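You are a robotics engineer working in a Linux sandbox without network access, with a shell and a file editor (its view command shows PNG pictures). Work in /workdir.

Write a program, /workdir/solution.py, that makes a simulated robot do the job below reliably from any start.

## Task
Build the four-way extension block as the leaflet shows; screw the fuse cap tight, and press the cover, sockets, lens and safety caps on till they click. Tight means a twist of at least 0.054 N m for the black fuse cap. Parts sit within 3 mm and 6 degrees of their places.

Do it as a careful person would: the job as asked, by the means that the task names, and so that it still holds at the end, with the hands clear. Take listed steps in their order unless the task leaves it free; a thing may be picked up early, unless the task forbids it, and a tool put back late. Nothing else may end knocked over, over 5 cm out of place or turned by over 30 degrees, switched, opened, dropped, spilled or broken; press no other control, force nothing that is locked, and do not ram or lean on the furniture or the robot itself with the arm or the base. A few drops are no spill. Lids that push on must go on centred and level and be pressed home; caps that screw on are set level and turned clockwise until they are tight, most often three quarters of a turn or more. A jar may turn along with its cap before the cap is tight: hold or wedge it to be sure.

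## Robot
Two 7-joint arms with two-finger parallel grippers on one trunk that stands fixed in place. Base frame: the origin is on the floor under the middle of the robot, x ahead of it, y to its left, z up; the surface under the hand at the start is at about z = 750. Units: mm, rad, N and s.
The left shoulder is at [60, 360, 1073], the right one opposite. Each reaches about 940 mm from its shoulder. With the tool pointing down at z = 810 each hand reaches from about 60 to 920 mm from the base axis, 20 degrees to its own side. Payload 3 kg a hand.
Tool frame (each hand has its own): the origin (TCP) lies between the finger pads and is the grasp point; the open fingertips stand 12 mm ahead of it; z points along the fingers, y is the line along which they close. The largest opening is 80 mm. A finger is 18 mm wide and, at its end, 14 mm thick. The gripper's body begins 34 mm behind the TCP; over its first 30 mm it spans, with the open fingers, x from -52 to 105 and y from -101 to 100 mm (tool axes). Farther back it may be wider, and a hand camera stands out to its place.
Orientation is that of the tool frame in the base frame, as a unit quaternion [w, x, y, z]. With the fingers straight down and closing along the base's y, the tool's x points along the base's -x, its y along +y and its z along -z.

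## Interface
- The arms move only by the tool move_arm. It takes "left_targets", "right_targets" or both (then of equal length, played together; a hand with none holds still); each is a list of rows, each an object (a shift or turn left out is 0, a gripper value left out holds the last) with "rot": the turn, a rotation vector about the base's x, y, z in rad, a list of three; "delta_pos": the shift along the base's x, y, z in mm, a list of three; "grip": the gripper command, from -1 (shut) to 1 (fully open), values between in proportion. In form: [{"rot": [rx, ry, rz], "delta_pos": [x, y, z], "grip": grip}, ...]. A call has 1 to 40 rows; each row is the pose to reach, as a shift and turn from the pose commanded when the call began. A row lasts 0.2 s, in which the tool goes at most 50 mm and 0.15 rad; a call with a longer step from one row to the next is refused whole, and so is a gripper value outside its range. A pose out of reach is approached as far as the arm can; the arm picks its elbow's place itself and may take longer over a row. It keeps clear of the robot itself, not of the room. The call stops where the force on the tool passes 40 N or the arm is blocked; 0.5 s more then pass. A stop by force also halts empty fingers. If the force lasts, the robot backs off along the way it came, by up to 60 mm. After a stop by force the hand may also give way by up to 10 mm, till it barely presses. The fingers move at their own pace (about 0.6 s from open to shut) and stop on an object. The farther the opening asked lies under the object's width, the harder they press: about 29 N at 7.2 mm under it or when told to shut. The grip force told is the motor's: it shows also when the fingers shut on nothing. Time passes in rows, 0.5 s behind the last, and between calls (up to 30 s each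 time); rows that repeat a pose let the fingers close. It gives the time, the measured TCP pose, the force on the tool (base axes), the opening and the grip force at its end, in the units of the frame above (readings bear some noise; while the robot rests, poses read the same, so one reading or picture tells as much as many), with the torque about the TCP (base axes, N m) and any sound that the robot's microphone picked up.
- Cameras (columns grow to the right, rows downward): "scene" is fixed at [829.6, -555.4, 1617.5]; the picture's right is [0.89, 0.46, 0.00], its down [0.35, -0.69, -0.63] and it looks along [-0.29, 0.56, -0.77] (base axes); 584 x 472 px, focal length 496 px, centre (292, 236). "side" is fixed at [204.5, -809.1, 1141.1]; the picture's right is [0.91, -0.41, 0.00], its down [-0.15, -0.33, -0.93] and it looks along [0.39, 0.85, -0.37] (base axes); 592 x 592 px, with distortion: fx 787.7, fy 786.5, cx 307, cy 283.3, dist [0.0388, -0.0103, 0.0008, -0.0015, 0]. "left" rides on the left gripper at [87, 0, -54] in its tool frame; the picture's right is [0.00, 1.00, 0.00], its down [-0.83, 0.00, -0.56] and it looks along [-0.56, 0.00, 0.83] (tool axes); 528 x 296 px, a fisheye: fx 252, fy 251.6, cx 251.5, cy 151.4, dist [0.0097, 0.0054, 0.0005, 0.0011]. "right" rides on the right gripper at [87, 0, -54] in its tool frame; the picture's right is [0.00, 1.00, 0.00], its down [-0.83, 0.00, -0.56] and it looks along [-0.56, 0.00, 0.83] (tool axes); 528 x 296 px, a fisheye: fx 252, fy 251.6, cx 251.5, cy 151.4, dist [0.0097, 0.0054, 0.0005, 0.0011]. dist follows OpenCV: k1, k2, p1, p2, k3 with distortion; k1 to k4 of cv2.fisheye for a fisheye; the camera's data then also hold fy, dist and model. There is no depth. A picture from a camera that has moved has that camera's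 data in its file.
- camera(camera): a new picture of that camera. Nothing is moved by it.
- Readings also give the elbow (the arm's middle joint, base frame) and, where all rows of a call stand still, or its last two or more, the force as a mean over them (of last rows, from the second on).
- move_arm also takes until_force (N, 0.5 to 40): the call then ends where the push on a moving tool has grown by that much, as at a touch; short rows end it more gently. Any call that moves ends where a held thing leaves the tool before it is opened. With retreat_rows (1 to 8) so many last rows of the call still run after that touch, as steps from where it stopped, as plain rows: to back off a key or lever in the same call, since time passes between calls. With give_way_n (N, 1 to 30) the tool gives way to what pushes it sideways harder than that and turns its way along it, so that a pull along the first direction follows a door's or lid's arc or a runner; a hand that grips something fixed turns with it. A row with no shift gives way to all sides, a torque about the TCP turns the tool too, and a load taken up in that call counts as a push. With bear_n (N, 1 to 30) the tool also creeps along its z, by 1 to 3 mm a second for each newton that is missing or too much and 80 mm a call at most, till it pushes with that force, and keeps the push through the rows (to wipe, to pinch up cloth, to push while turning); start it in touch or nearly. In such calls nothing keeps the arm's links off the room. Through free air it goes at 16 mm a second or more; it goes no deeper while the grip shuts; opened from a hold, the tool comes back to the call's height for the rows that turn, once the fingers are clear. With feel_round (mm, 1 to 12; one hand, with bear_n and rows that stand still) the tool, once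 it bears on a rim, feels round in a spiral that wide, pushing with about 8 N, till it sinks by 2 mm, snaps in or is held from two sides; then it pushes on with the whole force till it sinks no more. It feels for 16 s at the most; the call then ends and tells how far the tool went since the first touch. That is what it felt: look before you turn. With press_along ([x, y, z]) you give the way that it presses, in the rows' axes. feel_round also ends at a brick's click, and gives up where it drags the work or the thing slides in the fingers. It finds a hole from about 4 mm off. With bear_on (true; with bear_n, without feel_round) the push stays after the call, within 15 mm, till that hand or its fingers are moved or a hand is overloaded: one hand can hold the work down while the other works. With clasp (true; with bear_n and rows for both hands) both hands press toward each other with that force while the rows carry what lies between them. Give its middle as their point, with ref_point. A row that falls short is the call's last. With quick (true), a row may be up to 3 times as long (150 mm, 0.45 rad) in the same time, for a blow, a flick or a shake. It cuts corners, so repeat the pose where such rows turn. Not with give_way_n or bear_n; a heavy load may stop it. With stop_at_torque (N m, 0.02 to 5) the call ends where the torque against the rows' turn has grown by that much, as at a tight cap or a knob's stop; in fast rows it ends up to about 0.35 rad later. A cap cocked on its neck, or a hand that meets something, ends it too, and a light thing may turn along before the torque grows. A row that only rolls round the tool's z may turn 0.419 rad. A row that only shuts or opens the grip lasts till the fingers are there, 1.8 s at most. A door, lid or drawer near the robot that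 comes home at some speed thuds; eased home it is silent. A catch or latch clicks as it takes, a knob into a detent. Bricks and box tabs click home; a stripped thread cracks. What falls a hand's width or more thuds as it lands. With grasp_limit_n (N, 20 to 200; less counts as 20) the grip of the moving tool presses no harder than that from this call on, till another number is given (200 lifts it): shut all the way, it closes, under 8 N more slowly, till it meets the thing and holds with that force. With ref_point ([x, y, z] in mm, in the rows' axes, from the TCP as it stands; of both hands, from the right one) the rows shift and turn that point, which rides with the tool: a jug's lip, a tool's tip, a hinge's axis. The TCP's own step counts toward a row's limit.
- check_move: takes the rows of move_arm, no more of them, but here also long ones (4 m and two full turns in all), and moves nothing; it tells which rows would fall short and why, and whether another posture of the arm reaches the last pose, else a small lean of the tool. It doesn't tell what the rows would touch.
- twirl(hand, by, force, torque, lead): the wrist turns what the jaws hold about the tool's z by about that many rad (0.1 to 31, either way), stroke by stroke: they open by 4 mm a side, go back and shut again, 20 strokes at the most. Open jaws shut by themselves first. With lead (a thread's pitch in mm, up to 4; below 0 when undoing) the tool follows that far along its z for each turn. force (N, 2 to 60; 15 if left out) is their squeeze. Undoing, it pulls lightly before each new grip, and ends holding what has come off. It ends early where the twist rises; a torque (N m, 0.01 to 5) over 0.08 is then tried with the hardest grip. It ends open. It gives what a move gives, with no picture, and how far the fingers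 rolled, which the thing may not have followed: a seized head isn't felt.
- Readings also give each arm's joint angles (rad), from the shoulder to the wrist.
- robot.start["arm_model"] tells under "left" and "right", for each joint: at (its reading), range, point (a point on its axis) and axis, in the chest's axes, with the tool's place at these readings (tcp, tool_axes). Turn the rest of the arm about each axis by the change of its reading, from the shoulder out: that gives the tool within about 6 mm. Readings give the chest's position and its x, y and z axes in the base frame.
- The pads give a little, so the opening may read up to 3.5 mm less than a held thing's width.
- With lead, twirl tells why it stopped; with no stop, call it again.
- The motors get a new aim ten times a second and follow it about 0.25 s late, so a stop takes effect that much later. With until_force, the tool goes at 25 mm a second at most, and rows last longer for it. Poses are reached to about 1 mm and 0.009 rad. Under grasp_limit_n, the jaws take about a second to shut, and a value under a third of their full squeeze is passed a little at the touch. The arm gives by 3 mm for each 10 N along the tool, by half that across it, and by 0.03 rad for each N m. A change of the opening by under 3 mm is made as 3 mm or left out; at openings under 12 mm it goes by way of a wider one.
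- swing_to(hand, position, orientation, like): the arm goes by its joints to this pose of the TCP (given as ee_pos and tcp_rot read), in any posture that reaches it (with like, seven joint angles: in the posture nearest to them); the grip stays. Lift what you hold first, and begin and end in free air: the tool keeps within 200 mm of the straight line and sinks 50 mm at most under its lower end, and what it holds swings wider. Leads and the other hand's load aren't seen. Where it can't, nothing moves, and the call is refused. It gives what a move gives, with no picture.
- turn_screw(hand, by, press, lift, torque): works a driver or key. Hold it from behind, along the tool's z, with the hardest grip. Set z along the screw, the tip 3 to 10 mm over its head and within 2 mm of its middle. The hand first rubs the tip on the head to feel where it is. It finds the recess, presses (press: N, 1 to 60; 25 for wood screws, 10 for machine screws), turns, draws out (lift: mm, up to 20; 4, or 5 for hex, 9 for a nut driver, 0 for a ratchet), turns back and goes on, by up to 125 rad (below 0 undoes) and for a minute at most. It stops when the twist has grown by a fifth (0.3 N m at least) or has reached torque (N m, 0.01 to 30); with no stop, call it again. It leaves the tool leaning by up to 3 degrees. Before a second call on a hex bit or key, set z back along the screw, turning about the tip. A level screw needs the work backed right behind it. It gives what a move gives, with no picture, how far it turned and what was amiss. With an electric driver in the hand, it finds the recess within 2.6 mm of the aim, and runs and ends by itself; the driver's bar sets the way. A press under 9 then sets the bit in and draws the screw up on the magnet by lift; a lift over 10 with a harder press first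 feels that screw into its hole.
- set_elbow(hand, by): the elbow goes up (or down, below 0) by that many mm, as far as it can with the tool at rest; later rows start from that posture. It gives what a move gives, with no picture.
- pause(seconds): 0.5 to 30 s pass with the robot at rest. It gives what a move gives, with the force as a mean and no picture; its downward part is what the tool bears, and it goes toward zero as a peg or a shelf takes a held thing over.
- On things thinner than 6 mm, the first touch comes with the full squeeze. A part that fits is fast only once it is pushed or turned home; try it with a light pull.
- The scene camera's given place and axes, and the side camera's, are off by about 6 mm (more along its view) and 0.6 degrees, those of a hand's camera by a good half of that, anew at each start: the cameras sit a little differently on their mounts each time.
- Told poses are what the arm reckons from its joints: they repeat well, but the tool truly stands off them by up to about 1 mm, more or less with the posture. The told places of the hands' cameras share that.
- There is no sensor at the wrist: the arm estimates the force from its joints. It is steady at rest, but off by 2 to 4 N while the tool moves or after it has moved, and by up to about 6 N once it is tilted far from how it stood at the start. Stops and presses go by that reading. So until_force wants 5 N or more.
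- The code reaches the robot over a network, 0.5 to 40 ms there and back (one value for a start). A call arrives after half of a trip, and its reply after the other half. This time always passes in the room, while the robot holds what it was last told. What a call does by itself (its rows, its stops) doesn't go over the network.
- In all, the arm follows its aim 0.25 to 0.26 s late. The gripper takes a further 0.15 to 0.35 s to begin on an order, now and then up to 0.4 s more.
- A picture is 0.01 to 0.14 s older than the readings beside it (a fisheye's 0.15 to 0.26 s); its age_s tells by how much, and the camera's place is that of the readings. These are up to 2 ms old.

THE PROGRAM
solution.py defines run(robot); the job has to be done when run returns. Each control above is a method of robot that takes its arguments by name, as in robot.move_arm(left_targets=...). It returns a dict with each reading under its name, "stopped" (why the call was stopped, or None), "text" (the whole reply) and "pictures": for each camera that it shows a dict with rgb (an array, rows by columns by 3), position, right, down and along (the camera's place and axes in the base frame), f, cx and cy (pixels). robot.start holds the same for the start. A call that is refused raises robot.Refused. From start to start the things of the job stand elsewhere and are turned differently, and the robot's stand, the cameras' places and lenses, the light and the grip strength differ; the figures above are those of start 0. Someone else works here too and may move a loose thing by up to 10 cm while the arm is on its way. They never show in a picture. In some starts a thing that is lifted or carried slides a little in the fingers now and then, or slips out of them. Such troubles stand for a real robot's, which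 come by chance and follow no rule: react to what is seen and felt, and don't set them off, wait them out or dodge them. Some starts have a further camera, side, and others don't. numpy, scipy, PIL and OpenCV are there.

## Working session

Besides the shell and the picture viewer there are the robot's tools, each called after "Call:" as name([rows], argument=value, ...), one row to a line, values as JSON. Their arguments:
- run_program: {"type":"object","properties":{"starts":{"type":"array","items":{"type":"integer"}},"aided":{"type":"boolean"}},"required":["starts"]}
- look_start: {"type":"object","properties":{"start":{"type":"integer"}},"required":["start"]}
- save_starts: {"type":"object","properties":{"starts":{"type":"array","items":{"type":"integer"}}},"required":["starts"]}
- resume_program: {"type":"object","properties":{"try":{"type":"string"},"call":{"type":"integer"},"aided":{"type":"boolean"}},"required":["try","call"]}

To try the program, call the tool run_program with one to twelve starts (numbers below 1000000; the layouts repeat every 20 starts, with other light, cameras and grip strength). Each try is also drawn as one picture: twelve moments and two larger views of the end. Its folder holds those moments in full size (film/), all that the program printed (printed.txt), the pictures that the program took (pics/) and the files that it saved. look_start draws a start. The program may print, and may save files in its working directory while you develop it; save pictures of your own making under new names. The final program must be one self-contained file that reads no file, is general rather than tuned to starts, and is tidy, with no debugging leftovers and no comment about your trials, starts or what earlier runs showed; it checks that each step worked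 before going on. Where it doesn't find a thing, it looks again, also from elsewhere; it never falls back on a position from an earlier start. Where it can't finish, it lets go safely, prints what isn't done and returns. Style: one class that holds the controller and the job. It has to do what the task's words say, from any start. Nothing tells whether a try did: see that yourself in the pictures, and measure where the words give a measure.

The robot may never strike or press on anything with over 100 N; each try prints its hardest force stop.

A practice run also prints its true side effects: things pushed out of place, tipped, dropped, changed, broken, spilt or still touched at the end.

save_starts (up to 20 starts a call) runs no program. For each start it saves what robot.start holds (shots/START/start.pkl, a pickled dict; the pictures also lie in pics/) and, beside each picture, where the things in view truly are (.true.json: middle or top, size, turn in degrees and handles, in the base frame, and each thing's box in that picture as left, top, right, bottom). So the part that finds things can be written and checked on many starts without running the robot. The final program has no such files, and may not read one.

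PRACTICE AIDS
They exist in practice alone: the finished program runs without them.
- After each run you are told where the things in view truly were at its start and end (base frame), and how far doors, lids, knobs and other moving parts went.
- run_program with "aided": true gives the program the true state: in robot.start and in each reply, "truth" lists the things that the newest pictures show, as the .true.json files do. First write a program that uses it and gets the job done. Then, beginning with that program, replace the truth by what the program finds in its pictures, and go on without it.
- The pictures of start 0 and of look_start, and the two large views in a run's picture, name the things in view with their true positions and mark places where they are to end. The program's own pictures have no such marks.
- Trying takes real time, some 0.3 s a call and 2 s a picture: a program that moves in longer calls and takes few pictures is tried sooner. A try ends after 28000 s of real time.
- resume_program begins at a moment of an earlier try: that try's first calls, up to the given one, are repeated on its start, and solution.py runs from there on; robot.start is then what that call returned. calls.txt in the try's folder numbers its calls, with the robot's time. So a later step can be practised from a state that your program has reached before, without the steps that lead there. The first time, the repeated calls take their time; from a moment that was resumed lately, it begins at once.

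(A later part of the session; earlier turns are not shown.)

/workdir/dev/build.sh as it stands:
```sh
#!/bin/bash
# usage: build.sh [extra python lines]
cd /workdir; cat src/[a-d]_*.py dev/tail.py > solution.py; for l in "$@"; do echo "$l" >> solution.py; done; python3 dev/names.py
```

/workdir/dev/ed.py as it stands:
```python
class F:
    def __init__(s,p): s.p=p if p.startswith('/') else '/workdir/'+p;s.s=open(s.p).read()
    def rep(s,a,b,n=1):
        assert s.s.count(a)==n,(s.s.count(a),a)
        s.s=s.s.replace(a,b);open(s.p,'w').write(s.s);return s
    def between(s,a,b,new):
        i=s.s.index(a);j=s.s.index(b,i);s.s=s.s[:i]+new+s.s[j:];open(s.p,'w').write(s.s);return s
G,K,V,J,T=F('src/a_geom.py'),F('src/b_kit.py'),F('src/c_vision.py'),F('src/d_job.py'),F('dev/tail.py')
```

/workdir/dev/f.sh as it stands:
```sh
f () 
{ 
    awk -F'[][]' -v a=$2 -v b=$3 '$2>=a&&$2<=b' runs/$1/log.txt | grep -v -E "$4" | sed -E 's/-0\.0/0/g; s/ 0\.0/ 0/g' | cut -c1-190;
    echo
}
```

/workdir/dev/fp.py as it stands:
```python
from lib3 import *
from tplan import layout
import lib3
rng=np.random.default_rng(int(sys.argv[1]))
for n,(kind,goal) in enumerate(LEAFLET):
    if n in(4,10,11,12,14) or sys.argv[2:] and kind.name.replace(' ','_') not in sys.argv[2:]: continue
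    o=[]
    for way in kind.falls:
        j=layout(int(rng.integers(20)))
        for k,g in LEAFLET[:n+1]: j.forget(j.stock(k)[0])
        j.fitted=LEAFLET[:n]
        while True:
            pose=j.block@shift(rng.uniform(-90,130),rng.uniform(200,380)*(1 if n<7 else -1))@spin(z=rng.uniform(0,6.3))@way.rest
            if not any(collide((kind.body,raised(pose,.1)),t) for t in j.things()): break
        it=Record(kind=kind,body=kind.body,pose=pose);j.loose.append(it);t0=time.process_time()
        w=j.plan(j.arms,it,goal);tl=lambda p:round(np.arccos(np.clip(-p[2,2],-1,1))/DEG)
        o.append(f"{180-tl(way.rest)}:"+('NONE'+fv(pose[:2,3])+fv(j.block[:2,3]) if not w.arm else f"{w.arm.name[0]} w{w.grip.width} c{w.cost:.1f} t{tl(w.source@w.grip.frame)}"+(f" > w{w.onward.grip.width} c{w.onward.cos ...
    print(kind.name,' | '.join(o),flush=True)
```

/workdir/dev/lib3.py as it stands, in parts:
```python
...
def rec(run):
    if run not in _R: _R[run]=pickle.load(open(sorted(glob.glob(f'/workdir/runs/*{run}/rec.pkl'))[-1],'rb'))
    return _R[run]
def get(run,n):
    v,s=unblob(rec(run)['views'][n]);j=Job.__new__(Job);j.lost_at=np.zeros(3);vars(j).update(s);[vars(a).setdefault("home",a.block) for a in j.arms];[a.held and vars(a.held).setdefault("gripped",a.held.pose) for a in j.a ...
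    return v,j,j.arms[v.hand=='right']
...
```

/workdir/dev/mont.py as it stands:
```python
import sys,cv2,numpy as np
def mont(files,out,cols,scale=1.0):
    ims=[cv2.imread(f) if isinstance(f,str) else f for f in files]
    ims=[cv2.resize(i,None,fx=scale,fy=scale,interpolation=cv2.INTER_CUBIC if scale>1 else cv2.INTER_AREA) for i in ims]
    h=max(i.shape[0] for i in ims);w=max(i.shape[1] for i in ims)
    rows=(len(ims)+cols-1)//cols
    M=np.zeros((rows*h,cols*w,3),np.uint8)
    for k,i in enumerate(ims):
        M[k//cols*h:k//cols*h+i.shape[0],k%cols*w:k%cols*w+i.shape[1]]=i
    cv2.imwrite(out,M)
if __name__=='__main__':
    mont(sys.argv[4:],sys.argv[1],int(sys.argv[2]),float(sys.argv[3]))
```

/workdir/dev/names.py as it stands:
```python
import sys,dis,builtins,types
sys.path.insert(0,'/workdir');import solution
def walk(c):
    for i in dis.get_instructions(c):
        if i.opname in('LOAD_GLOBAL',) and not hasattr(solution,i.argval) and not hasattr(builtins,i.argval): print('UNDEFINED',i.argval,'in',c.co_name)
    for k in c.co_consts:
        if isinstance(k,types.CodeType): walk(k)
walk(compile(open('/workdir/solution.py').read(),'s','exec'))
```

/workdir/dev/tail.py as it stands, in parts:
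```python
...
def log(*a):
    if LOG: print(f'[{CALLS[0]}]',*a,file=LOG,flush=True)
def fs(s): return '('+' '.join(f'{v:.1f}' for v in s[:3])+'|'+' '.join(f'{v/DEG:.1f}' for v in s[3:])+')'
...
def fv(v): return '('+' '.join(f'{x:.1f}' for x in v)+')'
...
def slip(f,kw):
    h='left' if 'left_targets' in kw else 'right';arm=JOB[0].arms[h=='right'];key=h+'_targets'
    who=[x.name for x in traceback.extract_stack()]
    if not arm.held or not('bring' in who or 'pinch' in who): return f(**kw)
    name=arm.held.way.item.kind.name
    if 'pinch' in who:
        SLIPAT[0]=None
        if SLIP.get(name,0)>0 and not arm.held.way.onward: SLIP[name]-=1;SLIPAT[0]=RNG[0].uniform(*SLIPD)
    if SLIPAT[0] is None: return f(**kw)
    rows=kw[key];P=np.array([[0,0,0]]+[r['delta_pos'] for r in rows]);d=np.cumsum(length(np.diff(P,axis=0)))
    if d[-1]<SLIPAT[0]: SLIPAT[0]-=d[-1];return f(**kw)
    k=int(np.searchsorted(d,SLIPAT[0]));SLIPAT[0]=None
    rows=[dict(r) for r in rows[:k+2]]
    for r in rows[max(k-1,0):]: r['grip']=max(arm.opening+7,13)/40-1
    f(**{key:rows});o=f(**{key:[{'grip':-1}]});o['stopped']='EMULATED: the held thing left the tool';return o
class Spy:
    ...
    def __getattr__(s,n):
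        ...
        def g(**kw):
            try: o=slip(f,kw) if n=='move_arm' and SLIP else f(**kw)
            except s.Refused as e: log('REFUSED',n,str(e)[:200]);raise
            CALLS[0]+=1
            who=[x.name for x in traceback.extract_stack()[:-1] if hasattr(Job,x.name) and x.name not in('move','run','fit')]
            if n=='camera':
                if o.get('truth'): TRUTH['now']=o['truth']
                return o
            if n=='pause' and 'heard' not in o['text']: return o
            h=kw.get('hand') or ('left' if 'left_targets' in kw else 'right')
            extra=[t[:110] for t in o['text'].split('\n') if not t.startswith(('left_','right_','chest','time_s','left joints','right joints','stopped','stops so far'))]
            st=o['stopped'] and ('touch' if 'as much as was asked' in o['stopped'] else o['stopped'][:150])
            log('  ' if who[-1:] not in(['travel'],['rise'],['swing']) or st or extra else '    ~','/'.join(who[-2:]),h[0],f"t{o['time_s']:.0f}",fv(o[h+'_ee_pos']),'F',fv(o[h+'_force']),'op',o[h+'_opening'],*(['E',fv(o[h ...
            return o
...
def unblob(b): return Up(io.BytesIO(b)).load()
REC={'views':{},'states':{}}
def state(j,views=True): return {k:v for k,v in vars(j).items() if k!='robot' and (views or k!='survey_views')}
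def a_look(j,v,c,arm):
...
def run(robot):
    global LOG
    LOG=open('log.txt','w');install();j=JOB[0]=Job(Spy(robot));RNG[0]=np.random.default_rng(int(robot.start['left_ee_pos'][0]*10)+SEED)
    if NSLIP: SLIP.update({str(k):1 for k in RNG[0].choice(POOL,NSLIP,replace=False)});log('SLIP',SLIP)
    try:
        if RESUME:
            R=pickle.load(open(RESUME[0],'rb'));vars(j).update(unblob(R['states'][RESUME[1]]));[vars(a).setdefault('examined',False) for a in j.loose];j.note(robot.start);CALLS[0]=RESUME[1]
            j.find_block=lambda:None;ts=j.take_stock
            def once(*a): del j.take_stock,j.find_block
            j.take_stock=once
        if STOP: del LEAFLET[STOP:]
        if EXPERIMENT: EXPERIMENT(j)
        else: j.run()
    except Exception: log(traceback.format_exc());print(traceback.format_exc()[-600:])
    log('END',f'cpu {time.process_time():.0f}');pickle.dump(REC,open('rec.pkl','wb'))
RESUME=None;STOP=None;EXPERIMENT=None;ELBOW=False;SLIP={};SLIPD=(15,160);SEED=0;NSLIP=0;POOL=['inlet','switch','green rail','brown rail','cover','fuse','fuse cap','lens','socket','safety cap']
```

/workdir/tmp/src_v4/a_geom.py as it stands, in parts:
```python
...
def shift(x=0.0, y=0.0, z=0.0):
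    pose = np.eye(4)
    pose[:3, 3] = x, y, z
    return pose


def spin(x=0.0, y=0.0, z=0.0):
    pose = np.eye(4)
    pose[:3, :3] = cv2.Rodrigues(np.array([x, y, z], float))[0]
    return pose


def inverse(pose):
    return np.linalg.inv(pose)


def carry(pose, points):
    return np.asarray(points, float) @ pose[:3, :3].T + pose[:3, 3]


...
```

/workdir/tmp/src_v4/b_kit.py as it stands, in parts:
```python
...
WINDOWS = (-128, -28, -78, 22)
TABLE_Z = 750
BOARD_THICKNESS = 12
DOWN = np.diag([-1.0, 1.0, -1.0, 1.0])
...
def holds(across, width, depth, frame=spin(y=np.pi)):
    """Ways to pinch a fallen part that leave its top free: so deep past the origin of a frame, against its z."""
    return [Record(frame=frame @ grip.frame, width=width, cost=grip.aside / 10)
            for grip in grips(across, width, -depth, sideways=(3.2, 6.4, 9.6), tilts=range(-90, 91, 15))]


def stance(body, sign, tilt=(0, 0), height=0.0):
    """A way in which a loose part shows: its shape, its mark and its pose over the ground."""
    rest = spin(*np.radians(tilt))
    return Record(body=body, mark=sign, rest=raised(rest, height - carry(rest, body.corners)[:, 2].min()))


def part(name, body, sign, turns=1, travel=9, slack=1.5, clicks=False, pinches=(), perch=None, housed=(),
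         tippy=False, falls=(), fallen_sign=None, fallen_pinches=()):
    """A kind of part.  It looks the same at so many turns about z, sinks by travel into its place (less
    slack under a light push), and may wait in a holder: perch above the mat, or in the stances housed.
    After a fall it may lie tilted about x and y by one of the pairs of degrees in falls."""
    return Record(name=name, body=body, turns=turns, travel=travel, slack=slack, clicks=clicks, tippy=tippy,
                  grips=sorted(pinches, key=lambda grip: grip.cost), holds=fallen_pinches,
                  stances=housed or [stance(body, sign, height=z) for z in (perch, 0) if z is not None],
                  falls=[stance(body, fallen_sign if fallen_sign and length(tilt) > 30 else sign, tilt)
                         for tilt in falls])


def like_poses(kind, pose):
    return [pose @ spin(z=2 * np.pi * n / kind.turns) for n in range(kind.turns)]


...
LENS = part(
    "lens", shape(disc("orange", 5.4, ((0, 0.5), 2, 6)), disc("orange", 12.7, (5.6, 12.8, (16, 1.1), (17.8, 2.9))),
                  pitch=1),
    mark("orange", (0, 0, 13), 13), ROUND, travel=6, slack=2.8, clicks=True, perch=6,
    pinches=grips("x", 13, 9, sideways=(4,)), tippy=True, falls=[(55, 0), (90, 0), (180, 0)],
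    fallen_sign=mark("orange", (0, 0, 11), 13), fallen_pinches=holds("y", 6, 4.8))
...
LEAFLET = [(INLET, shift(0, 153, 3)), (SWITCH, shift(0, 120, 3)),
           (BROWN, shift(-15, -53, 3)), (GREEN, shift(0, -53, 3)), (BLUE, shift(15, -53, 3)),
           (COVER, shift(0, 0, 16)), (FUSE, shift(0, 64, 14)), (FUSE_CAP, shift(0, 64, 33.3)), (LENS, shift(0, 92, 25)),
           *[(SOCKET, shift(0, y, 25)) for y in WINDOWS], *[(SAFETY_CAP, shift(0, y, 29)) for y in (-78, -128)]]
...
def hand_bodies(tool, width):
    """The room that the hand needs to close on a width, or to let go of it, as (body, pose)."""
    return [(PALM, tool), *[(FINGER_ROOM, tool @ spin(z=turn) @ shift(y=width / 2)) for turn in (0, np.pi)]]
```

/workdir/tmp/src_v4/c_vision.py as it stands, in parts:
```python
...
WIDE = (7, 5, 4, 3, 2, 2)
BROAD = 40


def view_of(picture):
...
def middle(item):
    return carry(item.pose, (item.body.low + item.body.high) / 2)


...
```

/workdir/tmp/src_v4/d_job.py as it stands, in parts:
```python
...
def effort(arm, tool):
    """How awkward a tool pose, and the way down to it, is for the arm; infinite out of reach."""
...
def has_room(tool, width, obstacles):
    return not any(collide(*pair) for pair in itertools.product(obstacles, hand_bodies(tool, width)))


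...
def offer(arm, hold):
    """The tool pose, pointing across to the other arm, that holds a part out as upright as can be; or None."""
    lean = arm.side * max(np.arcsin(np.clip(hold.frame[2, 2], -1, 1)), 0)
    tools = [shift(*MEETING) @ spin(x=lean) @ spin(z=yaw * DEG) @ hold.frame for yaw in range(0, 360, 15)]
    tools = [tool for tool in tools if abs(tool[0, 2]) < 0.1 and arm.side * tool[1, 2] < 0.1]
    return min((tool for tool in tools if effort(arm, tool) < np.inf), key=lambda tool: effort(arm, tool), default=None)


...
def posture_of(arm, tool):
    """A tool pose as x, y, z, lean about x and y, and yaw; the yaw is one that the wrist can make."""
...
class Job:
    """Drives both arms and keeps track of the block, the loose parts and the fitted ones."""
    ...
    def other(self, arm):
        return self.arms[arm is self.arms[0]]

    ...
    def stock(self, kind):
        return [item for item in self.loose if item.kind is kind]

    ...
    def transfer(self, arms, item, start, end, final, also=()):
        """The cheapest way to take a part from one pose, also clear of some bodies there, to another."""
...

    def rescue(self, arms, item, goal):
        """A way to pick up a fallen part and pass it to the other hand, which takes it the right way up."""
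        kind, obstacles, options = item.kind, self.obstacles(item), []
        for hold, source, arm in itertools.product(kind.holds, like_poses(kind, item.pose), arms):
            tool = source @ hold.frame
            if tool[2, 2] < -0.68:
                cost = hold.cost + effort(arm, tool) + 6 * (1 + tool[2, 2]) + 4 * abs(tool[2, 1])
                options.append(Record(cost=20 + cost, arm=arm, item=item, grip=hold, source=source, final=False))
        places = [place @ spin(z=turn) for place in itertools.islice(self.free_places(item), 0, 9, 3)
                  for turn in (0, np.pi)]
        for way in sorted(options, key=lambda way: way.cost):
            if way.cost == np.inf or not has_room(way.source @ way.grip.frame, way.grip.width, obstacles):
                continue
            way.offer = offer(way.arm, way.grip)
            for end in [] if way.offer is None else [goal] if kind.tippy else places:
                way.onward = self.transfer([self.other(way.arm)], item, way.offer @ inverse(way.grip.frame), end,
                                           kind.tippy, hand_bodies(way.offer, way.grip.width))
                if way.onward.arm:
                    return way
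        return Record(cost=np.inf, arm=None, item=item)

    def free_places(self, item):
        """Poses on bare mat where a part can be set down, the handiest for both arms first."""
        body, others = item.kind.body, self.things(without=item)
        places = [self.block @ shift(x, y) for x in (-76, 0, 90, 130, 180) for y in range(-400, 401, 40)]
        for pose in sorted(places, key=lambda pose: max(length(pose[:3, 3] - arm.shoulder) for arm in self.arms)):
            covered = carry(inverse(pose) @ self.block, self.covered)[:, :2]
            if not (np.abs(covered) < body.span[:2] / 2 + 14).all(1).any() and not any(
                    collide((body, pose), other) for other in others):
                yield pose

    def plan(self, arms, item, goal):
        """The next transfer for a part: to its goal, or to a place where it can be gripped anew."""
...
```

```bash
cd /workdir && cat > dev/e_.py <<'EOF'
from ed import *
K.rep('''def stance(body, sign''','''def endwise(body, turns):
    """Ways to pinch a small part that lies on its side from end to end."""
    frames = [shift(z=body.span[2] / 2) @ spin(z=n * np.pi / 2) @ spin(y=np.pi / 2) for n in range(max(4 // turns, 1))]
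    return [hold for frame in frames for hold in holds("x", body.span[2], body.span[:2].min() / 2 - 1, frame)
            if body.span.max() < BROAD]


def stance(body, sign''')
K.rep('''holds=fallen_pinches,
''','''holds=fallen_pinches, fetches=endwise(body, turns),
''')
K.rep("TABLE_Z = 750\n","BROAD = 40\nTABLE_Z = 750\n")
V.rep("BROAD = 40\n","")
J.between("    def rescue(self","    def free_places",'''    def pick_ups(self, arms, item, pinches, cost):
        """The ways in which a hand has room to pick up a fallen part from above, the handiest first."""
        obstacles, ways = self.obstacles(item), []
        for hold, source, arm in itertools.product(pinches, like_poses(item.kind, item.pose), arms):
            tool = source @ hold.frame
            if tool[2, 2] < -0.68:
                extra = hold.cost + effort(arm, tool) + 6 * (1 + tool[2, 2]) + 4 * abs(tool[2, 1])
                ways.append(Record(cost=cost + extra, arm=arm, item=item, grip=hold, source=source, final=False))
        for way in sorted(ways, key=lambda way: way.cost):
            if way.cost < np.inf and has_room(way.source @ way.grip.frame, way.grip.width, obstacles):
                yield way

    def rescue(self, arms, item, goal):
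        """A way to pass a fallen part to the other hand, which takes it the right way up; else into the open."""
        kind = item.kind
        places = [place @ spin(z=turn) for place in itertools.islice(self.free_places(item), 0, 9, 3)
                  for turn in (0, np.pi)]
        for way in self.pick_ups(arms, item, kind.holds, 20):
            way.offer = offer(way.arm, way.grip)
            for end in [] if way.offer is None else [goal] if kind.tippy else places:
                way.onward = self.transfer([self.other(way.arm)], item, way.offer @ inverse(way.grip.frame), end,
                                           kind.tippy, hand_bodies(way.offer, way.grip.width))
                if way.onward.arm:
                    return way
        foot = np.r_[middle(item)[:2], carry(item.pose, item.body.corners)[:, 2].min()]
        for way in self.pick_ups(arms, item, kind.fetches, 30):
            for place in self.free_places(item, 32):
                end = shift(*place[:3, 3] - foot) @ way.source
                if effort(way.arm, end @ way.grip.frame) < np.inf:
                    way.target, way.onward = inverse(self.block) @ end, None
                    return way
        return Record(cost=np.inf, arm=None, item=item)

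''')
J.rep("def free_places(self, item):","def free_places(self, item, margin=14):")
J.rep("body.span[:2] / 2 + 14)","body.span[:2] / 2 + margin)")
EOF
cd dev && python3 e_.py && export OMP_NUM_THREADS=1 && cat > q.py <<'EOF'
from lib3 import *
R=rec('020_start47');ns=sorted(R['views']);n=[k for k in ns if k>520][0]
v,j,arm=get('020_start47',n)
it=j.stock(LENS)[0];t0=time.time()
w=j.plan(j.arms,it,LEAFLET[8][1]);print(w.cost,w.arm.name,w.grip.width,fs(posture_of(w.arm,w.source@w.grip.frame)),fv(w.target[:3,3]),time.time()-t0)
print([fv((inverse(j.block)@p)[:2,3]) for p in j.free_places(it,32)])
EOF
python3 q.py; (for s in 1 2 3 4 5; do python3 fp.py $s inlet fuse_cap fuse; done > ../tmp/fp1.txt 2>&1 & for s in 6 7 8 9 10; do python3 fp.py $s inlet fuse_cap fuse; done > ../tmp/fp2.txt 2>&1; wait; cat ../tmp/fp1.txt ../tmp/fp2.txt | sort | grep -E "NONE|c3[0-9]|Error"| cut -c1-200)
```

```text
30.309517904096168 right 17.8 (756.2 -360.4 776.9|-0.0 0.0 -13.4) (-78.1 31.3 6.4) 6.803628206253052
['(-76.0 40.0)', '(-76.0 -0.0)', '(-76.0 -40.0)', '(90.0 40.0)', '(-76.0 280.0)', '(90.0 80.0)', '(-76.0 -200.0)', '(90.0 0.0)', '(90.0 120.0)', '(-76.0 320.0)', '(130.0 40.0)', '(90.0 -40.0)', '(130.0 80.0)', '(-76.0 -240.0)', '(90.0 160.0)', '(130.0 0.0)', '(-0.0 280.0)', '(90.0 -80.0)', '(130.0 120.0)', '(130.0 -40.0)', '(180.0 40.0)', '(0.0 320.0)', '(130.0 160.0)', '(90.0 -120.0)', '(180.0 80.0)', '(130.0 -80.0)', '(180.0 0.0)', '(180.0 120.0)', '(90.0 -160.0)', '(180.0 -40.0)', '(130.0 -120.0)', '(90.0 280.0)', '(180.0 160.0)', '(180.0 -80.0)', '(130.0 -160.0)', '(180.0 200.0)', '(90.0 320.0)', '(130.0 280.0)', '(180.0 -120.0)', '(130.0 -200.0)', '(180.0 240.0)', '(90.0 360.0)', '(130.0 320.0)', '(180.0 -160.0)', '(180.0 280.0)', '(90.0 400.0)', '(130.0 360.0)', '(180.0 -200.0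)', '(180.0 320.0)', '(180.0 -240.0)', '(130.0 400.0)', '(180.0 360.0)', '(90.0 -360.0)', '(180.0 -280.0)', '(180.0 400.0)', '(130.0 -360.0)', '(90.0 -400.0)', '(180.0 -320.0)', '(130.0 -400.0)', '(180.0 -360.0)', '(180.0 -400.0)']
fuse 0:l w6 c0.5 t0 direct 0s | 90:l w32.0 c30.3 t0 relay 2s
fuse cap 90:NONE(681.1 -403.5)(630.0 -50.0) 5s | 180:r w21 c20.3 t0 > w21 c0.6 2s
fuse cap 90:r w17.02 c30.3 t0 relay 2s | 180:r w21 c20.3 t0 > w21 c0.6 2s
fuse cap 90:r w17.02 c30.7 t15 relay 7s | 180:r w21 c20.3 t0 > w21 c0.6 3s
inlet 90:NONE(558.6 376.2)(580.0 100.0) 1s | 90:l w28 c20.6 t0 > w28 c6.5 0s | 90:l w20 c20.8 t15 > w20 c1.3 1s | 90:l w20 c20.9 t15 > w20 c1.2 1s | 180:l w20 c20.2 t0 > w28 c0.5 0s
inlet 90:NONE(604.4 350.3)(630.0 150.0) 1s | 90:l w23.4 c30.8 t15 relay 0s | 90:l w23.4 c30.3 t0 relay 0s | 90:l w23.4 c30.3 t0 relay 0s | 180:l w20 c20.3 t0 > w28 c1.7 0s
inlet 90:NONE(643.1 396.3)(680.0 150.0) 1s | 90:l w28 c20.7 t0 > w28 c1.7 0s | 90:l w23.4 c30.2 t0 relay 0s | 90:NONE(588.8 291.8)(580.0 0.0) 1s | 180:l w20 c20.2 t0 > w28 c1.7 1s
inlet 90:l w23.4 c30.6 t0 relay 0s | 90:l w28 c20.6 t0 > w28 c2.8 0s | 90:l w23.4 c30.3 t0 relay 0s | 90:l w20 c21.5 t15 > w20 c1.3 1s | 180:l w20 c20.3 t0 > w28 c1.7 0s
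inlet 90:l w23.4 c31.2 t15 relay 1s | 90:l w23.4 c30.2 t0 relay 1s | 90:l w20 c20.8 t15 > w28 c0.5 1s | 90:NONE(535.6 453.0)(580.0 100.0) 1s | 180:l w20 c20.3 t0 > w28 c0.5 0s
inlet 90:l w28 c20.6 t0 > w28 c0.5 0s | 90:l w23.4 c30.2 t0 relay 0s | 90:l w23.4 c30.6 t0 relay 0s | 90:l w20 c20.8 t15 > w20 c1.2 1s | 180:l w20 c20.2 t0 > w28 c1.7 0s
inlet 90:l w28 c20.6 t0 > w28 c0.6 0s | 90:l w23.4 c30.2 t0 relay 0s | 90:l w23.4 c30.2 t0 relay 0s | 90:l w20 c20.8 t15 > w28 c0.8 0s | 180:l w20 c20.2 t0 > w28 c0.5 0s
inlet 90:l w28 c20.6 t0 > w28 c2.8 0s | 90:l w23.4 c30.6 t0 relay 0s | 90:l w20 c20.8 t15 > w20 c1.4 1s | 90:l w20 c21.4 t15 > w20 c1.3 0s | 180:l w28 c20.3 t0 > w20 c1.0 0s
inlet 90:l w28 c20.7 t0 > w28 c0.6 0s | 90:l w28 c20.6 t0 > w28 c6.5 0s | 90:NONE(519.3 389.6)(580.0 100.0) 1s | 90:l w23.4 c31.2 t0 relay 1s | 180:l w20 c20.2 t0 > w28 c0.5 0s
inlet 90:l w28 c20.7 t0 > w28 c2.8 0s | 90:l w23.4 c30.3 t0 relay 0s | 90:l w20 c20.8 t15 > w28 c0.5 1s | 90:l w23.4 c30.9 t0 relay 1s | 180:l w28 c20.2 t0 > w28 c0.5 0s
```

```bash
cd /workdir && cat > dev/e_.py <<'EOF'
from ed import *
T.rep("unblob(R['states'][RESUME[1]]))","unblob(R['states'][RESUME[1]]) if RESUME[1] in R['states'] else unblob(R['views'][RESUME[1]])[1])")
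EOF
cd dev && python3 e_.py && cd .. && dev/build.sh "RESUME=('/workdir/runs/020_start47/rec.pkl',520);STOP=9" && sed -n 518,523p runs/020_start47/calls.txt | cut -c1-100
```

```text
518 829.2 s move_arm
519 830.1 s swing_to
520 832.0 s move_arm
521 833.0 s swing_to
522 834.1 s pause
523 834.1 s camera
```

Call:
resume_program(try="020_start47", call=520, aided=true)

```text
start 47: the program ran to its end; ended at 1940 s after 730 calls; force stops 0; side effects: none; picture: runs/021_start47/film.png
truly, at the start (base frame, mm): black mains inlet middle [810.0, 376.0, 773.0], turned -124.0 degrees; brown contact rail middle [625.0, 255.0, 778.0], turned -90.0 degrees; green contact rail middle [675.0, 255.0, 778.0], turned -90.0 degrees; blue contact rail middle [725.0, 255.0, 778.0], turned -90.0 degrees; red push switch middle [795.0, 225.0, 779.0], turned -90.0 degrees; cartridge fuse middle [795.0, 170.0, 778.0], turned -90.0 degrees; white extension block cover middle [790.0, -50.0, 769.0], turned -90.0 degrees; black fuse cap middle [800.0, -270.0, 770.0], turned -90.0 degrees; orange pilot lens middle [800.0, -325.0, 777.0], turned -90.0 degrees; grey socket insert middle [534.0, -294.0, 757.0], turned -85.0 degrees; grey socket insert middle [635.0, -355.0, 769.0], turned -90.0 degrees; grey socket insert middle [717.0, -280.0, 769.0], turned -90.0 degrees; grey socket insert middle [717.0, -355.0, 769.0], turned -90.0 degrees; yellow safety cap middle [538.0, -218.0, 762.0], turned 114.0 degrees; yellow safety cap middle [717.0, -430.0, 776.0], turned -90.0 degrees; white extension block base middle [680.0, -50.0, 778.0], turned -90.0 degrees
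truly, at the end (base frame, mm): black mains inlet middle [681.0, 102.0, 776.0], turned -90.0 degrees; brown contact rail middle [665.0, -103.0, 775.0], turned -90.0 degrees; green contact rail middle [680.0, -103.0, 775.0], turned -90.0 degrees; blue contact rail middle [695.0, -104.0, 775.0], turned -90.0 degrees; red push switch middle [680.0, 70.0, 782.0], turned -90.0 degrees; cartridge fuse middle [680.0, 14.0, 792.0], turned -106.0 degrees; white extension block cover middle [680.0, -50.0, 786.0], turned -90.0 degrees; black fuse cap middle [680.0, 14.0, 804.0], turned -70.0 degrees; orange pilot lens middle [759.0, -360.0, 769.0], turned -12.0 degrees; grey socket insert middle [534.0, -294.0, 757.0], turned -85.0 degrees; grey socket insert middle [635.0, -355.0, 769.0], turned -90.0 degrees; grey socket insert middle [717.0, -280.0, 769.0], turned -90.0 degrees; grey socket insert middle [719.0, -355.0, 769.0], turned -90.0 degrees; yellow safety cap middle [538.0, -218.0, 762.0], turned 114.0 degrees; yellow safety cap middle [717.0, -430.0, 776.0], turned -90.0 degrees
truly, parts that move: top left built-in cupboard drawer slides from 0 (shut) to 353 (open) mm: 0 at the start, 0 to 0 on the way, 0 at the end
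Stopped: the lens could not be fitted. Not fitted: lens.
```

```bash
cd /workdir && source dev/f.sh; f 021_start47 520 700 "~|spot s" | head -50
```

```text
[520] ===== lens 8 cpu 3
[570]  EXAMINE True lens tilt 90 (758.6 -360.9 768.5) T-err(-0.4 -0.9 -0.5) yaw -2 Ttilt 90
[570] spot lens 0.52 (756.5 -369.6 768.5|14.7 119.9 119.9)
[574]  confirm True 0.37 0.37 (756.5 -369.3 768.5|13.9 120.3 120.3)
[578]  settle 0.40>0.42 (756.7 -369.3 768.5|13.4 120.6 120.6)
[578]  pinch right RESCUE cost 21.0 w6 s0.44 (755.6 -373.8 774.9|0 0 77.3) -> (480.0 -66.4 975.3|90.0 0 90.0) T-err(-0.4 -0.5 -0.5) yaw 2 Ttilt 90
[581]    pinch/lower r t930 (756.4 -374.4 788.4) F (-0.3 -0.3 -0.8) op 15.6 E-340 touch 
[633]  EXAMINE True lens tilt 90 (758.4 -360.9 768.5) T-err(-0.6 -0.9 -0.5) yaw -2 Ttilt 90
[633] spot lens 0.54 (756.3 -369.6 768.5|14.7 119.8 119.8)
[633]  PINCH FAILED
[633]  TAKE FAILED 0.24
[637]  confirm True 0.40 0.40 (757.3 -369.5 768.5|10.7 122.0 122.0)
[641]  settle 0.37>0.39 (756.8 -369.5 768.5|11.8 121.4 121.4)
[641]  pinch right RESCUE cost 21.0 w6 s0.39 (755.6 -374.1 774.9|0 0 78.6) -> (480.0 -66.4 975.3|90.0 0 90.0) T-err(-0.8 -0.7 -0.5) yaw -1 Ttilt 90
[644]    pinch/lower r t1029 (756.2 -374.4 788.1) F (0.0 0.2 -0.2) op 14.8 E-339 touch 
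[696]  EXAMINE True lens tilt 90 (758.3 -360.9 768.5) T-err(-0.7 -0.9 -0.5) yaw -3 Ttilt 90
[696] spot lens 0.47 (756.1 -369.5 768.5|15.4 119.4 119.4)
[696]  PINCH FAILED
[696]  TAKE FAILED 0.25
[700]  confirm True 0.40 0.41 (757.2 -369.6 768.5|9.1 122.9 122.9)
```

```bash
cd /workdir && cat > dev/e_.py <<'EOF'
from ed import *
T.rep("        if STOP: del LEAFLET[STOP:]\n","""        if STOP:
            def fit(*a):
                if len(j.fitted)>=STOP: raise RuntimeError('DEV STOP')
                Job.fit(j,*a)
            j.fit=fit
""")
T.rep("except s.Refused as e: log(","except s.Refused as e: CALLS[0]+=1;log(")
EOF
cd dev && python3 e_.py && cd .. && dev/build.sh "RESUME=('/workdir/runs/020_start47/rec.pkl',520);STOP=9"; grep -c REFUSED runs/020_start47/log.txt; head -5 runs/020_start47/calls.txt; tail -1 runs/020_start47/calls.txt; tail -1 runs/020_start47/log.txt
```

```text
0
1 1.0 s move_arm
2 1.9 s swing_to
3 3.7 s swing_to
4 5.5 s move_arm
5 7.1 s swing_to
1010 1691.8 s swing_to
[1007] END cpu 404
```

Call:
resume_program(try="020_start47", call=520, aided=true)

```text
start 47: the program ran to its end; ended at 832 s after 0 calls; force stops 0; side effects: none; picture: runs/022_start47/film.png
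truly, at the start (base frame, mm): black mains inlet middle [810.0, 376.0, 773.0], turned -124.0 degrees; brown contact rail middle [625.0, 255.0, 778.0], turned -90.0 degrees; green contact rail middle [675.0, 255.0, 778.0], turned -90.0 degrees; blue contact rail middle [725.0, 255.0, 778.0], turned -90.0 degrees; red push switch middle [795.0, 225.0, 779.0], turned -90.0 degrees; cartridge fuse middle [795.0, 170.0, 778.0], turned -90.0 degrees; white extension block cover middle [790.0, -50.0, 769.0], turned -90.0 degrees; black fuse cap middle [800.0, -270.0, 770.0], turned -90.0 degrees; orange pilot lens middle [800.0, -325.0, 777.0], turned -90.0 degrees; grey socket insert middle [534.0, -294.0, 757.0], turned -85.0 degrees; grey socket insert middle [635.0, -355.0, 769.0], turned -90.0 degrees; grey socket insert middle [717.0, -280.0, 769.0], turned -90.0 degrees; grey socket insert middle [717.0, -355.0, 769.0], turned -90.0 degrees; yellow safety cap middle [538.0, -218.0, 762.0], turned 114.0 degrees; yellow safety cap middle [717.0, -430.0, 776.0], turned -90.0 degrees; white extension block base middle [680.0, -50.0, 778.0], turned -90.0 degrees
truly, at the end (base frame, mm): brown contact rail middle [665.0, -103.0, 775.0], turned -90.0 degrees; green contact rail middle [680.0, -103.0, 775.0], turned -90.0 degrees; blue contact rail middle [695.0, -104.0, 775.0], turned -90.0 degrees; red push switch middle [680.0, 70.0, 782.0], turned -90.0 degrees; white extension block cover middle [680.0, -50.0, 786.0], turned -90.0 degrees; black fuse cap middle [680.0, 14.0, 804.0], turned -70.0 degrees; orange pilot lens middle [759.0, -360.0, 769.0], turned -12.0 degrees; grey socket insert middle [534.0, -294.0, 757.0], turned -85.0 degrees; grey socket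 insert middle [635.0, -355.0, 769.0], turned -90.0 degrees; grey socket insert middle [717.0, -280.0, 769.0], turned -90.0 degrees; grey socket insert middle [717.0, -355.0, 769.0], turned -90.0 degrees; yellow safety cap middle [538.0, -218.0, 762.0], turned 114.0 degrees; yellow safety cap middle [717.0, -430.0, 776.0], turned -90.0 degrees; extension block work board middle [740.0, -50.0, 763.0], turned -90.0 degrees; white extension block base middle [680.0, -50.0, 778.0], turned -90.0 degrees; iron cord middle [949.0, -687.0, 755.0]
(j,*a)
    ~~~~~~~^^^^^^
  File "solution.py", line 1474, in g
    c=before(self,*a,**k) if before else None
      ~~~~~~^^^^^^^^^^^^^
  File "solution.py", line 1518, in b_fit
    log('=====',kind.name,len(j.fitted),f'cpu {time.process_time():.0f}');REC['states'][CALLS[0]]=blob(state(j,False))
                                                                                                  ~~~~^^^^^^^^^^^^^^^^
  File "solution.py", line 1503, in blob
    b=io.BytesIO();Pk(b).dump(o);return b.getvalue()
                   ~~~~~~~~~~^^^
AttributeError: Can't get local object 'run.<locals>.fit'
```

```bash
cd /workdir && cat > dev/e_.py <<'EOF'
from ed import *
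T.rep("if k!='robot' and","if k not in('robot','fit') and")
T.rep("except s.Refused as e: CALLS[0]+=1;log(","except s.Refused as e: log(")
T.rep("    f(**{key:rows});o=f","    CALLS[0]+=1;f(**{key:rows});o=f")
EOF
cd dev && python3 e_.py && cd .. && dev/build.sh "RESUME=('/workdir/runs/020_start47/rec.pkl',520);STOP=9"; tail -1 runs/019_start50/calls.txt; tail -1 runs/019_start50/log.txt
```

```text
732 1194.4 s swing_to
[729] END cpu 238
```

Call:
resume_program(try="020_start47", call=520, aided=true)

```text
start 47: the program ran to its end; ended at 1108 s after 164 calls; force stops 0; side effects: none; picture: runs/023_start47/film.png
truly, at the start (base frame, mm): black mains inlet middle [810.0, 376.0, 773.0], turned -124.0 degrees; brown contact rail middle [625.0, 255.0, 778.0], turned -90.0 degrees; green contact rail middle [675.0, 255.0, 778.0], turned -90.0 degrees; blue contact rail middle [725.0, 255.0, 778.0], turned -90.0 degrees; red push switch middle [795.0, 225.0, 779.0], turned -90.0 degrees; cartridge fuse middle [795.0, 170.0, 778.0], turned -90.0 degrees; white extension block cover middle [790.0, -50.0, 769.0], turned -90.0 degrees; black fuse cap middle [800.0, -270.0, 770.0], turned -90.0 degrees; orange pilot lens middle [800.0, -325.0, 777.0], turned -90.0 degrees; grey socket insert middle [534.0, -294.0, 757.0], turned -85.0 degrees; grey socket insert middle [635.0, -355.0, 769.0], turned -90.0 degrees; grey socket insert middle [717.0, -280.0, 769.0], turned -90.0 degrees; grey socket insert middle [717.0, -355.0, 769.0], turned -90.0 degrees; yellow safety cap middle [538.0, -218.0, 762.0], turned 114.0 degrees; yellow safety cap middle [717.0, -430.0, 776.0], turned -90.0 degrees; white extension block base middle [680.0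, -50.0, 778.0], turned -90.0 degrees
truly, at the end (base frame, mm): brown contact rail middle [665.0, -102.0, 775.0], turned -90.0 degrees; green contact rail middle [681.0, -103.0, 775.0], turned -90.0 degrees; blue contact rail middle [695.0, -103.0, 775.0], turned -90.0 degrees; red push switch middle [681.0, 70.0, 782.0], turned -90.0 degrees; white extension block cover middle [680.0, -50.0, 786.0], turned -90.0 degrees; black fuse cap middle [680.0, 14.0, 804.0], turned -70.0 degrees; orange pilot lens middle [681.0, 42.0, 796.0], turned 69.0 degrees; grey socket insert middle [534.0, -294.0, 757.0], turned -85.0 degrees; grey socket insert middle [635.0, -355.0, 769.0], turned -90.0 degrees; grey socket insert middle [717.0, -280.0, 769.0], turned -90.0 degrees; grey socket insert middle [717.0, -355.0, 769.0], turned -90.0 degrees; yellow safety cap middle [538.0, -218.0, 762.0], turned 114.0 degrees; yellow safety cap middle [717.0, -430.0, 776.0], turned -90.0 degrees
truly, parts that move: top left built-in cupboard drawer slides from 0 (shut) to 353 (open) mm: 0 at the start, 0 to 0 on the way, 0 at the end
Stopped: DEV STOP. Not fitted: socket, socket, socket, socket, safety cap, safety cap.
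```

```bash
cd /workdir && source dev/f.sh; f 023_start47 570 700 "~|spot s|set_op|release" | cut -c1-150| head -40; dev/build.sh
```

```text
[570]  EXAMINE True lens tilt 90 (758.5 -361.0 768.5) T-err(-0.5 -1.0 -0.5) yaw -3 Ttilt 90
[570] spot lens 0.44 (756.2 -369.6 768.5|15.3 119.5 119.5)
[574]  confirm True 0.28 0.29 (763.6 -350.1 768.5|88.2 -21.0 -21.0)
[578]  settle 0.28>0.36 (762.2 -349.8 768.5|89.1 -15.0 -15.0)
[578]  pinch right RELAY cost 30.3 w17.8 s0.29 (757.0 -357.8 776.9|0 0 -18.3) -> (601.6 -9.3 776.9|0 0 -18.3) T-err(0.2 1.5 -0.5) yaw -6 Ttilt 90
[582]    pinch/lower r t937 (757.2 -357.5 776.6) F (-0.2 1.1 -0.6) op 26.6 E-293  
[589]  held 04>0.07 04<<0.09 (-4.2 0.4 0|0 0 0) T-err(2.7 -0.8 -1.6) yaw 5 Ttilt 68
[589]  block 0.46>0.46 (679.9 -50.9 761.9|0.0 0 -0.3) T-err(-0.1 -0.9 0.2) yaw -0 Ttilt 0
[590]    set_down/lower r t948 (598.3 -7.7 774.9) F (-0.1 0.5 0.3) op 16.3 E-160 touch 
[619]  EXAMINE True lens tilt 90 (602.3 -6.0 768.5) T-err(0.3 0 -0.5) yaw 1 Ttilt 90
[619] spot lens 0.69 (599.5 -14.5 768.5|18.7 117.5 117.5)
[625]  confirm True 0.40 0.44 (603.1 5.2 768.5|89.9 -3.6 -3.6)
[625]  TAKE FAILED 0.42
[633]  confirm True 0.26 0.36 (599.7 -13.5 768.5|17.9 118.0 118.0)
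[637]  settle 0.34>0.35 (599.0 -13.3 768.6|20.0 116.7 116.7)
[637]  pinch left RESCUE cost 21.0 w6 s0.37 (597.2 -18.0 775.0|0.0 0 -109.3) -> (480.0 -53.6 975.3|-90.0 0 90.0) T-err(-0.3 0.8 -0.4) yaw -1 Ttilt 90
[640]    pinch/lower l t1048 (597.1 -18.0 774.9) F (-1.0 -1.0 1.7) op 15.2 E178  
[642]  handover w13 cost 1.2 (480.0 -64.0 1002.1|7.0 0 90.0)
[653]    hand_over r t1068 (480.6 -68.1 1029.7) F (0.9 0.1 -0.3) op 27.0 E-331  
[656]    hand_over/lower r t1072 (480.2 -65.9 1000.3) F (0.5 1.2 -0.9) op 27.0 E-323  
[659]    hand_over l t1075 (479.4 26.7 975.4) F (1.1 -1.4 0.1) op 14.1 E297  
[665]  held 0.29>0.30 0.29>0.29 (0.3 -0.1 0|0.0 0 0) T-err(-0.9 -1.5 0.9) yaw 6 Ttilt 0
[665]  block 0.75>0.74 (680.2 -51.1 761.5|0 0 -0.2) T-err(0.2 -1.1 -0.2) yaw -0 Ttilt 0
[669]  held 0.25>0.26 0.25>0.24 (0.2 0 0|0 0 0) T-err(-0.8 -1.8 0.5) yaw 6 Ttilt 0
[669]  block 0.68>0.68 (680.2 -50.8 761.5|0 0 -0.2) T-err(0.2 -0.8 -0.2) yaw -0 Ttilt 0
[669]  seat (678.4 37.5 808.2)
[670]    mount/insert r t1088 (678.2 37.2 817.3) F (0.1 -1.1 -1.5) op 11.8 E-192  
[671]    insert/lower r t1089 (678.5 37.0 813.3) F (0.2 -1.3 -1.1) op 11.8 E-192 touch 
[672]    insert/rub r t1090 (678.3 37.0 813.2) F (0.0 -3.2 2.5) op 11.8 E-192  
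[673]    insert/rub r t1092 (678.9 37.9 813.2) F (-4.0 -5.1 3.5) op 11.8 E-192  
[674]    insert/rub r t1093 (678.9 37.9 813.2) F (-2.0 -1.6 2.7) op 11.8 E-192  
[675]    insert/rub r t1094 (676.9 36.4 811.0) F (0.7 -1.0 -1.3) op 11.8 E-192  
[676]    insert/lower r t1095 (677.3 36.7 810.8) F (0.1 -1.4 -0.1) op 11.8 E-192 touch 
[677]    press/lower r t1100 (678.4 38.0 806.6) F (-7.4 -5.9 25.5) op 11.8 E-192  ['heard: snap']
[682]  block 0.75>0.75 (680.5 -50.3 761.3|0 0 -0.1) T-err(0.5 -0.3 -0.3) yaw -0 Ttilt 0
[682]  inspect 0.56>0.56 (0.3 0.6 0|0 0 0) misfit 0.7 T-err(-1.3 0 0) yaw 6 Ttilt 0
[684] END cpu 65
```

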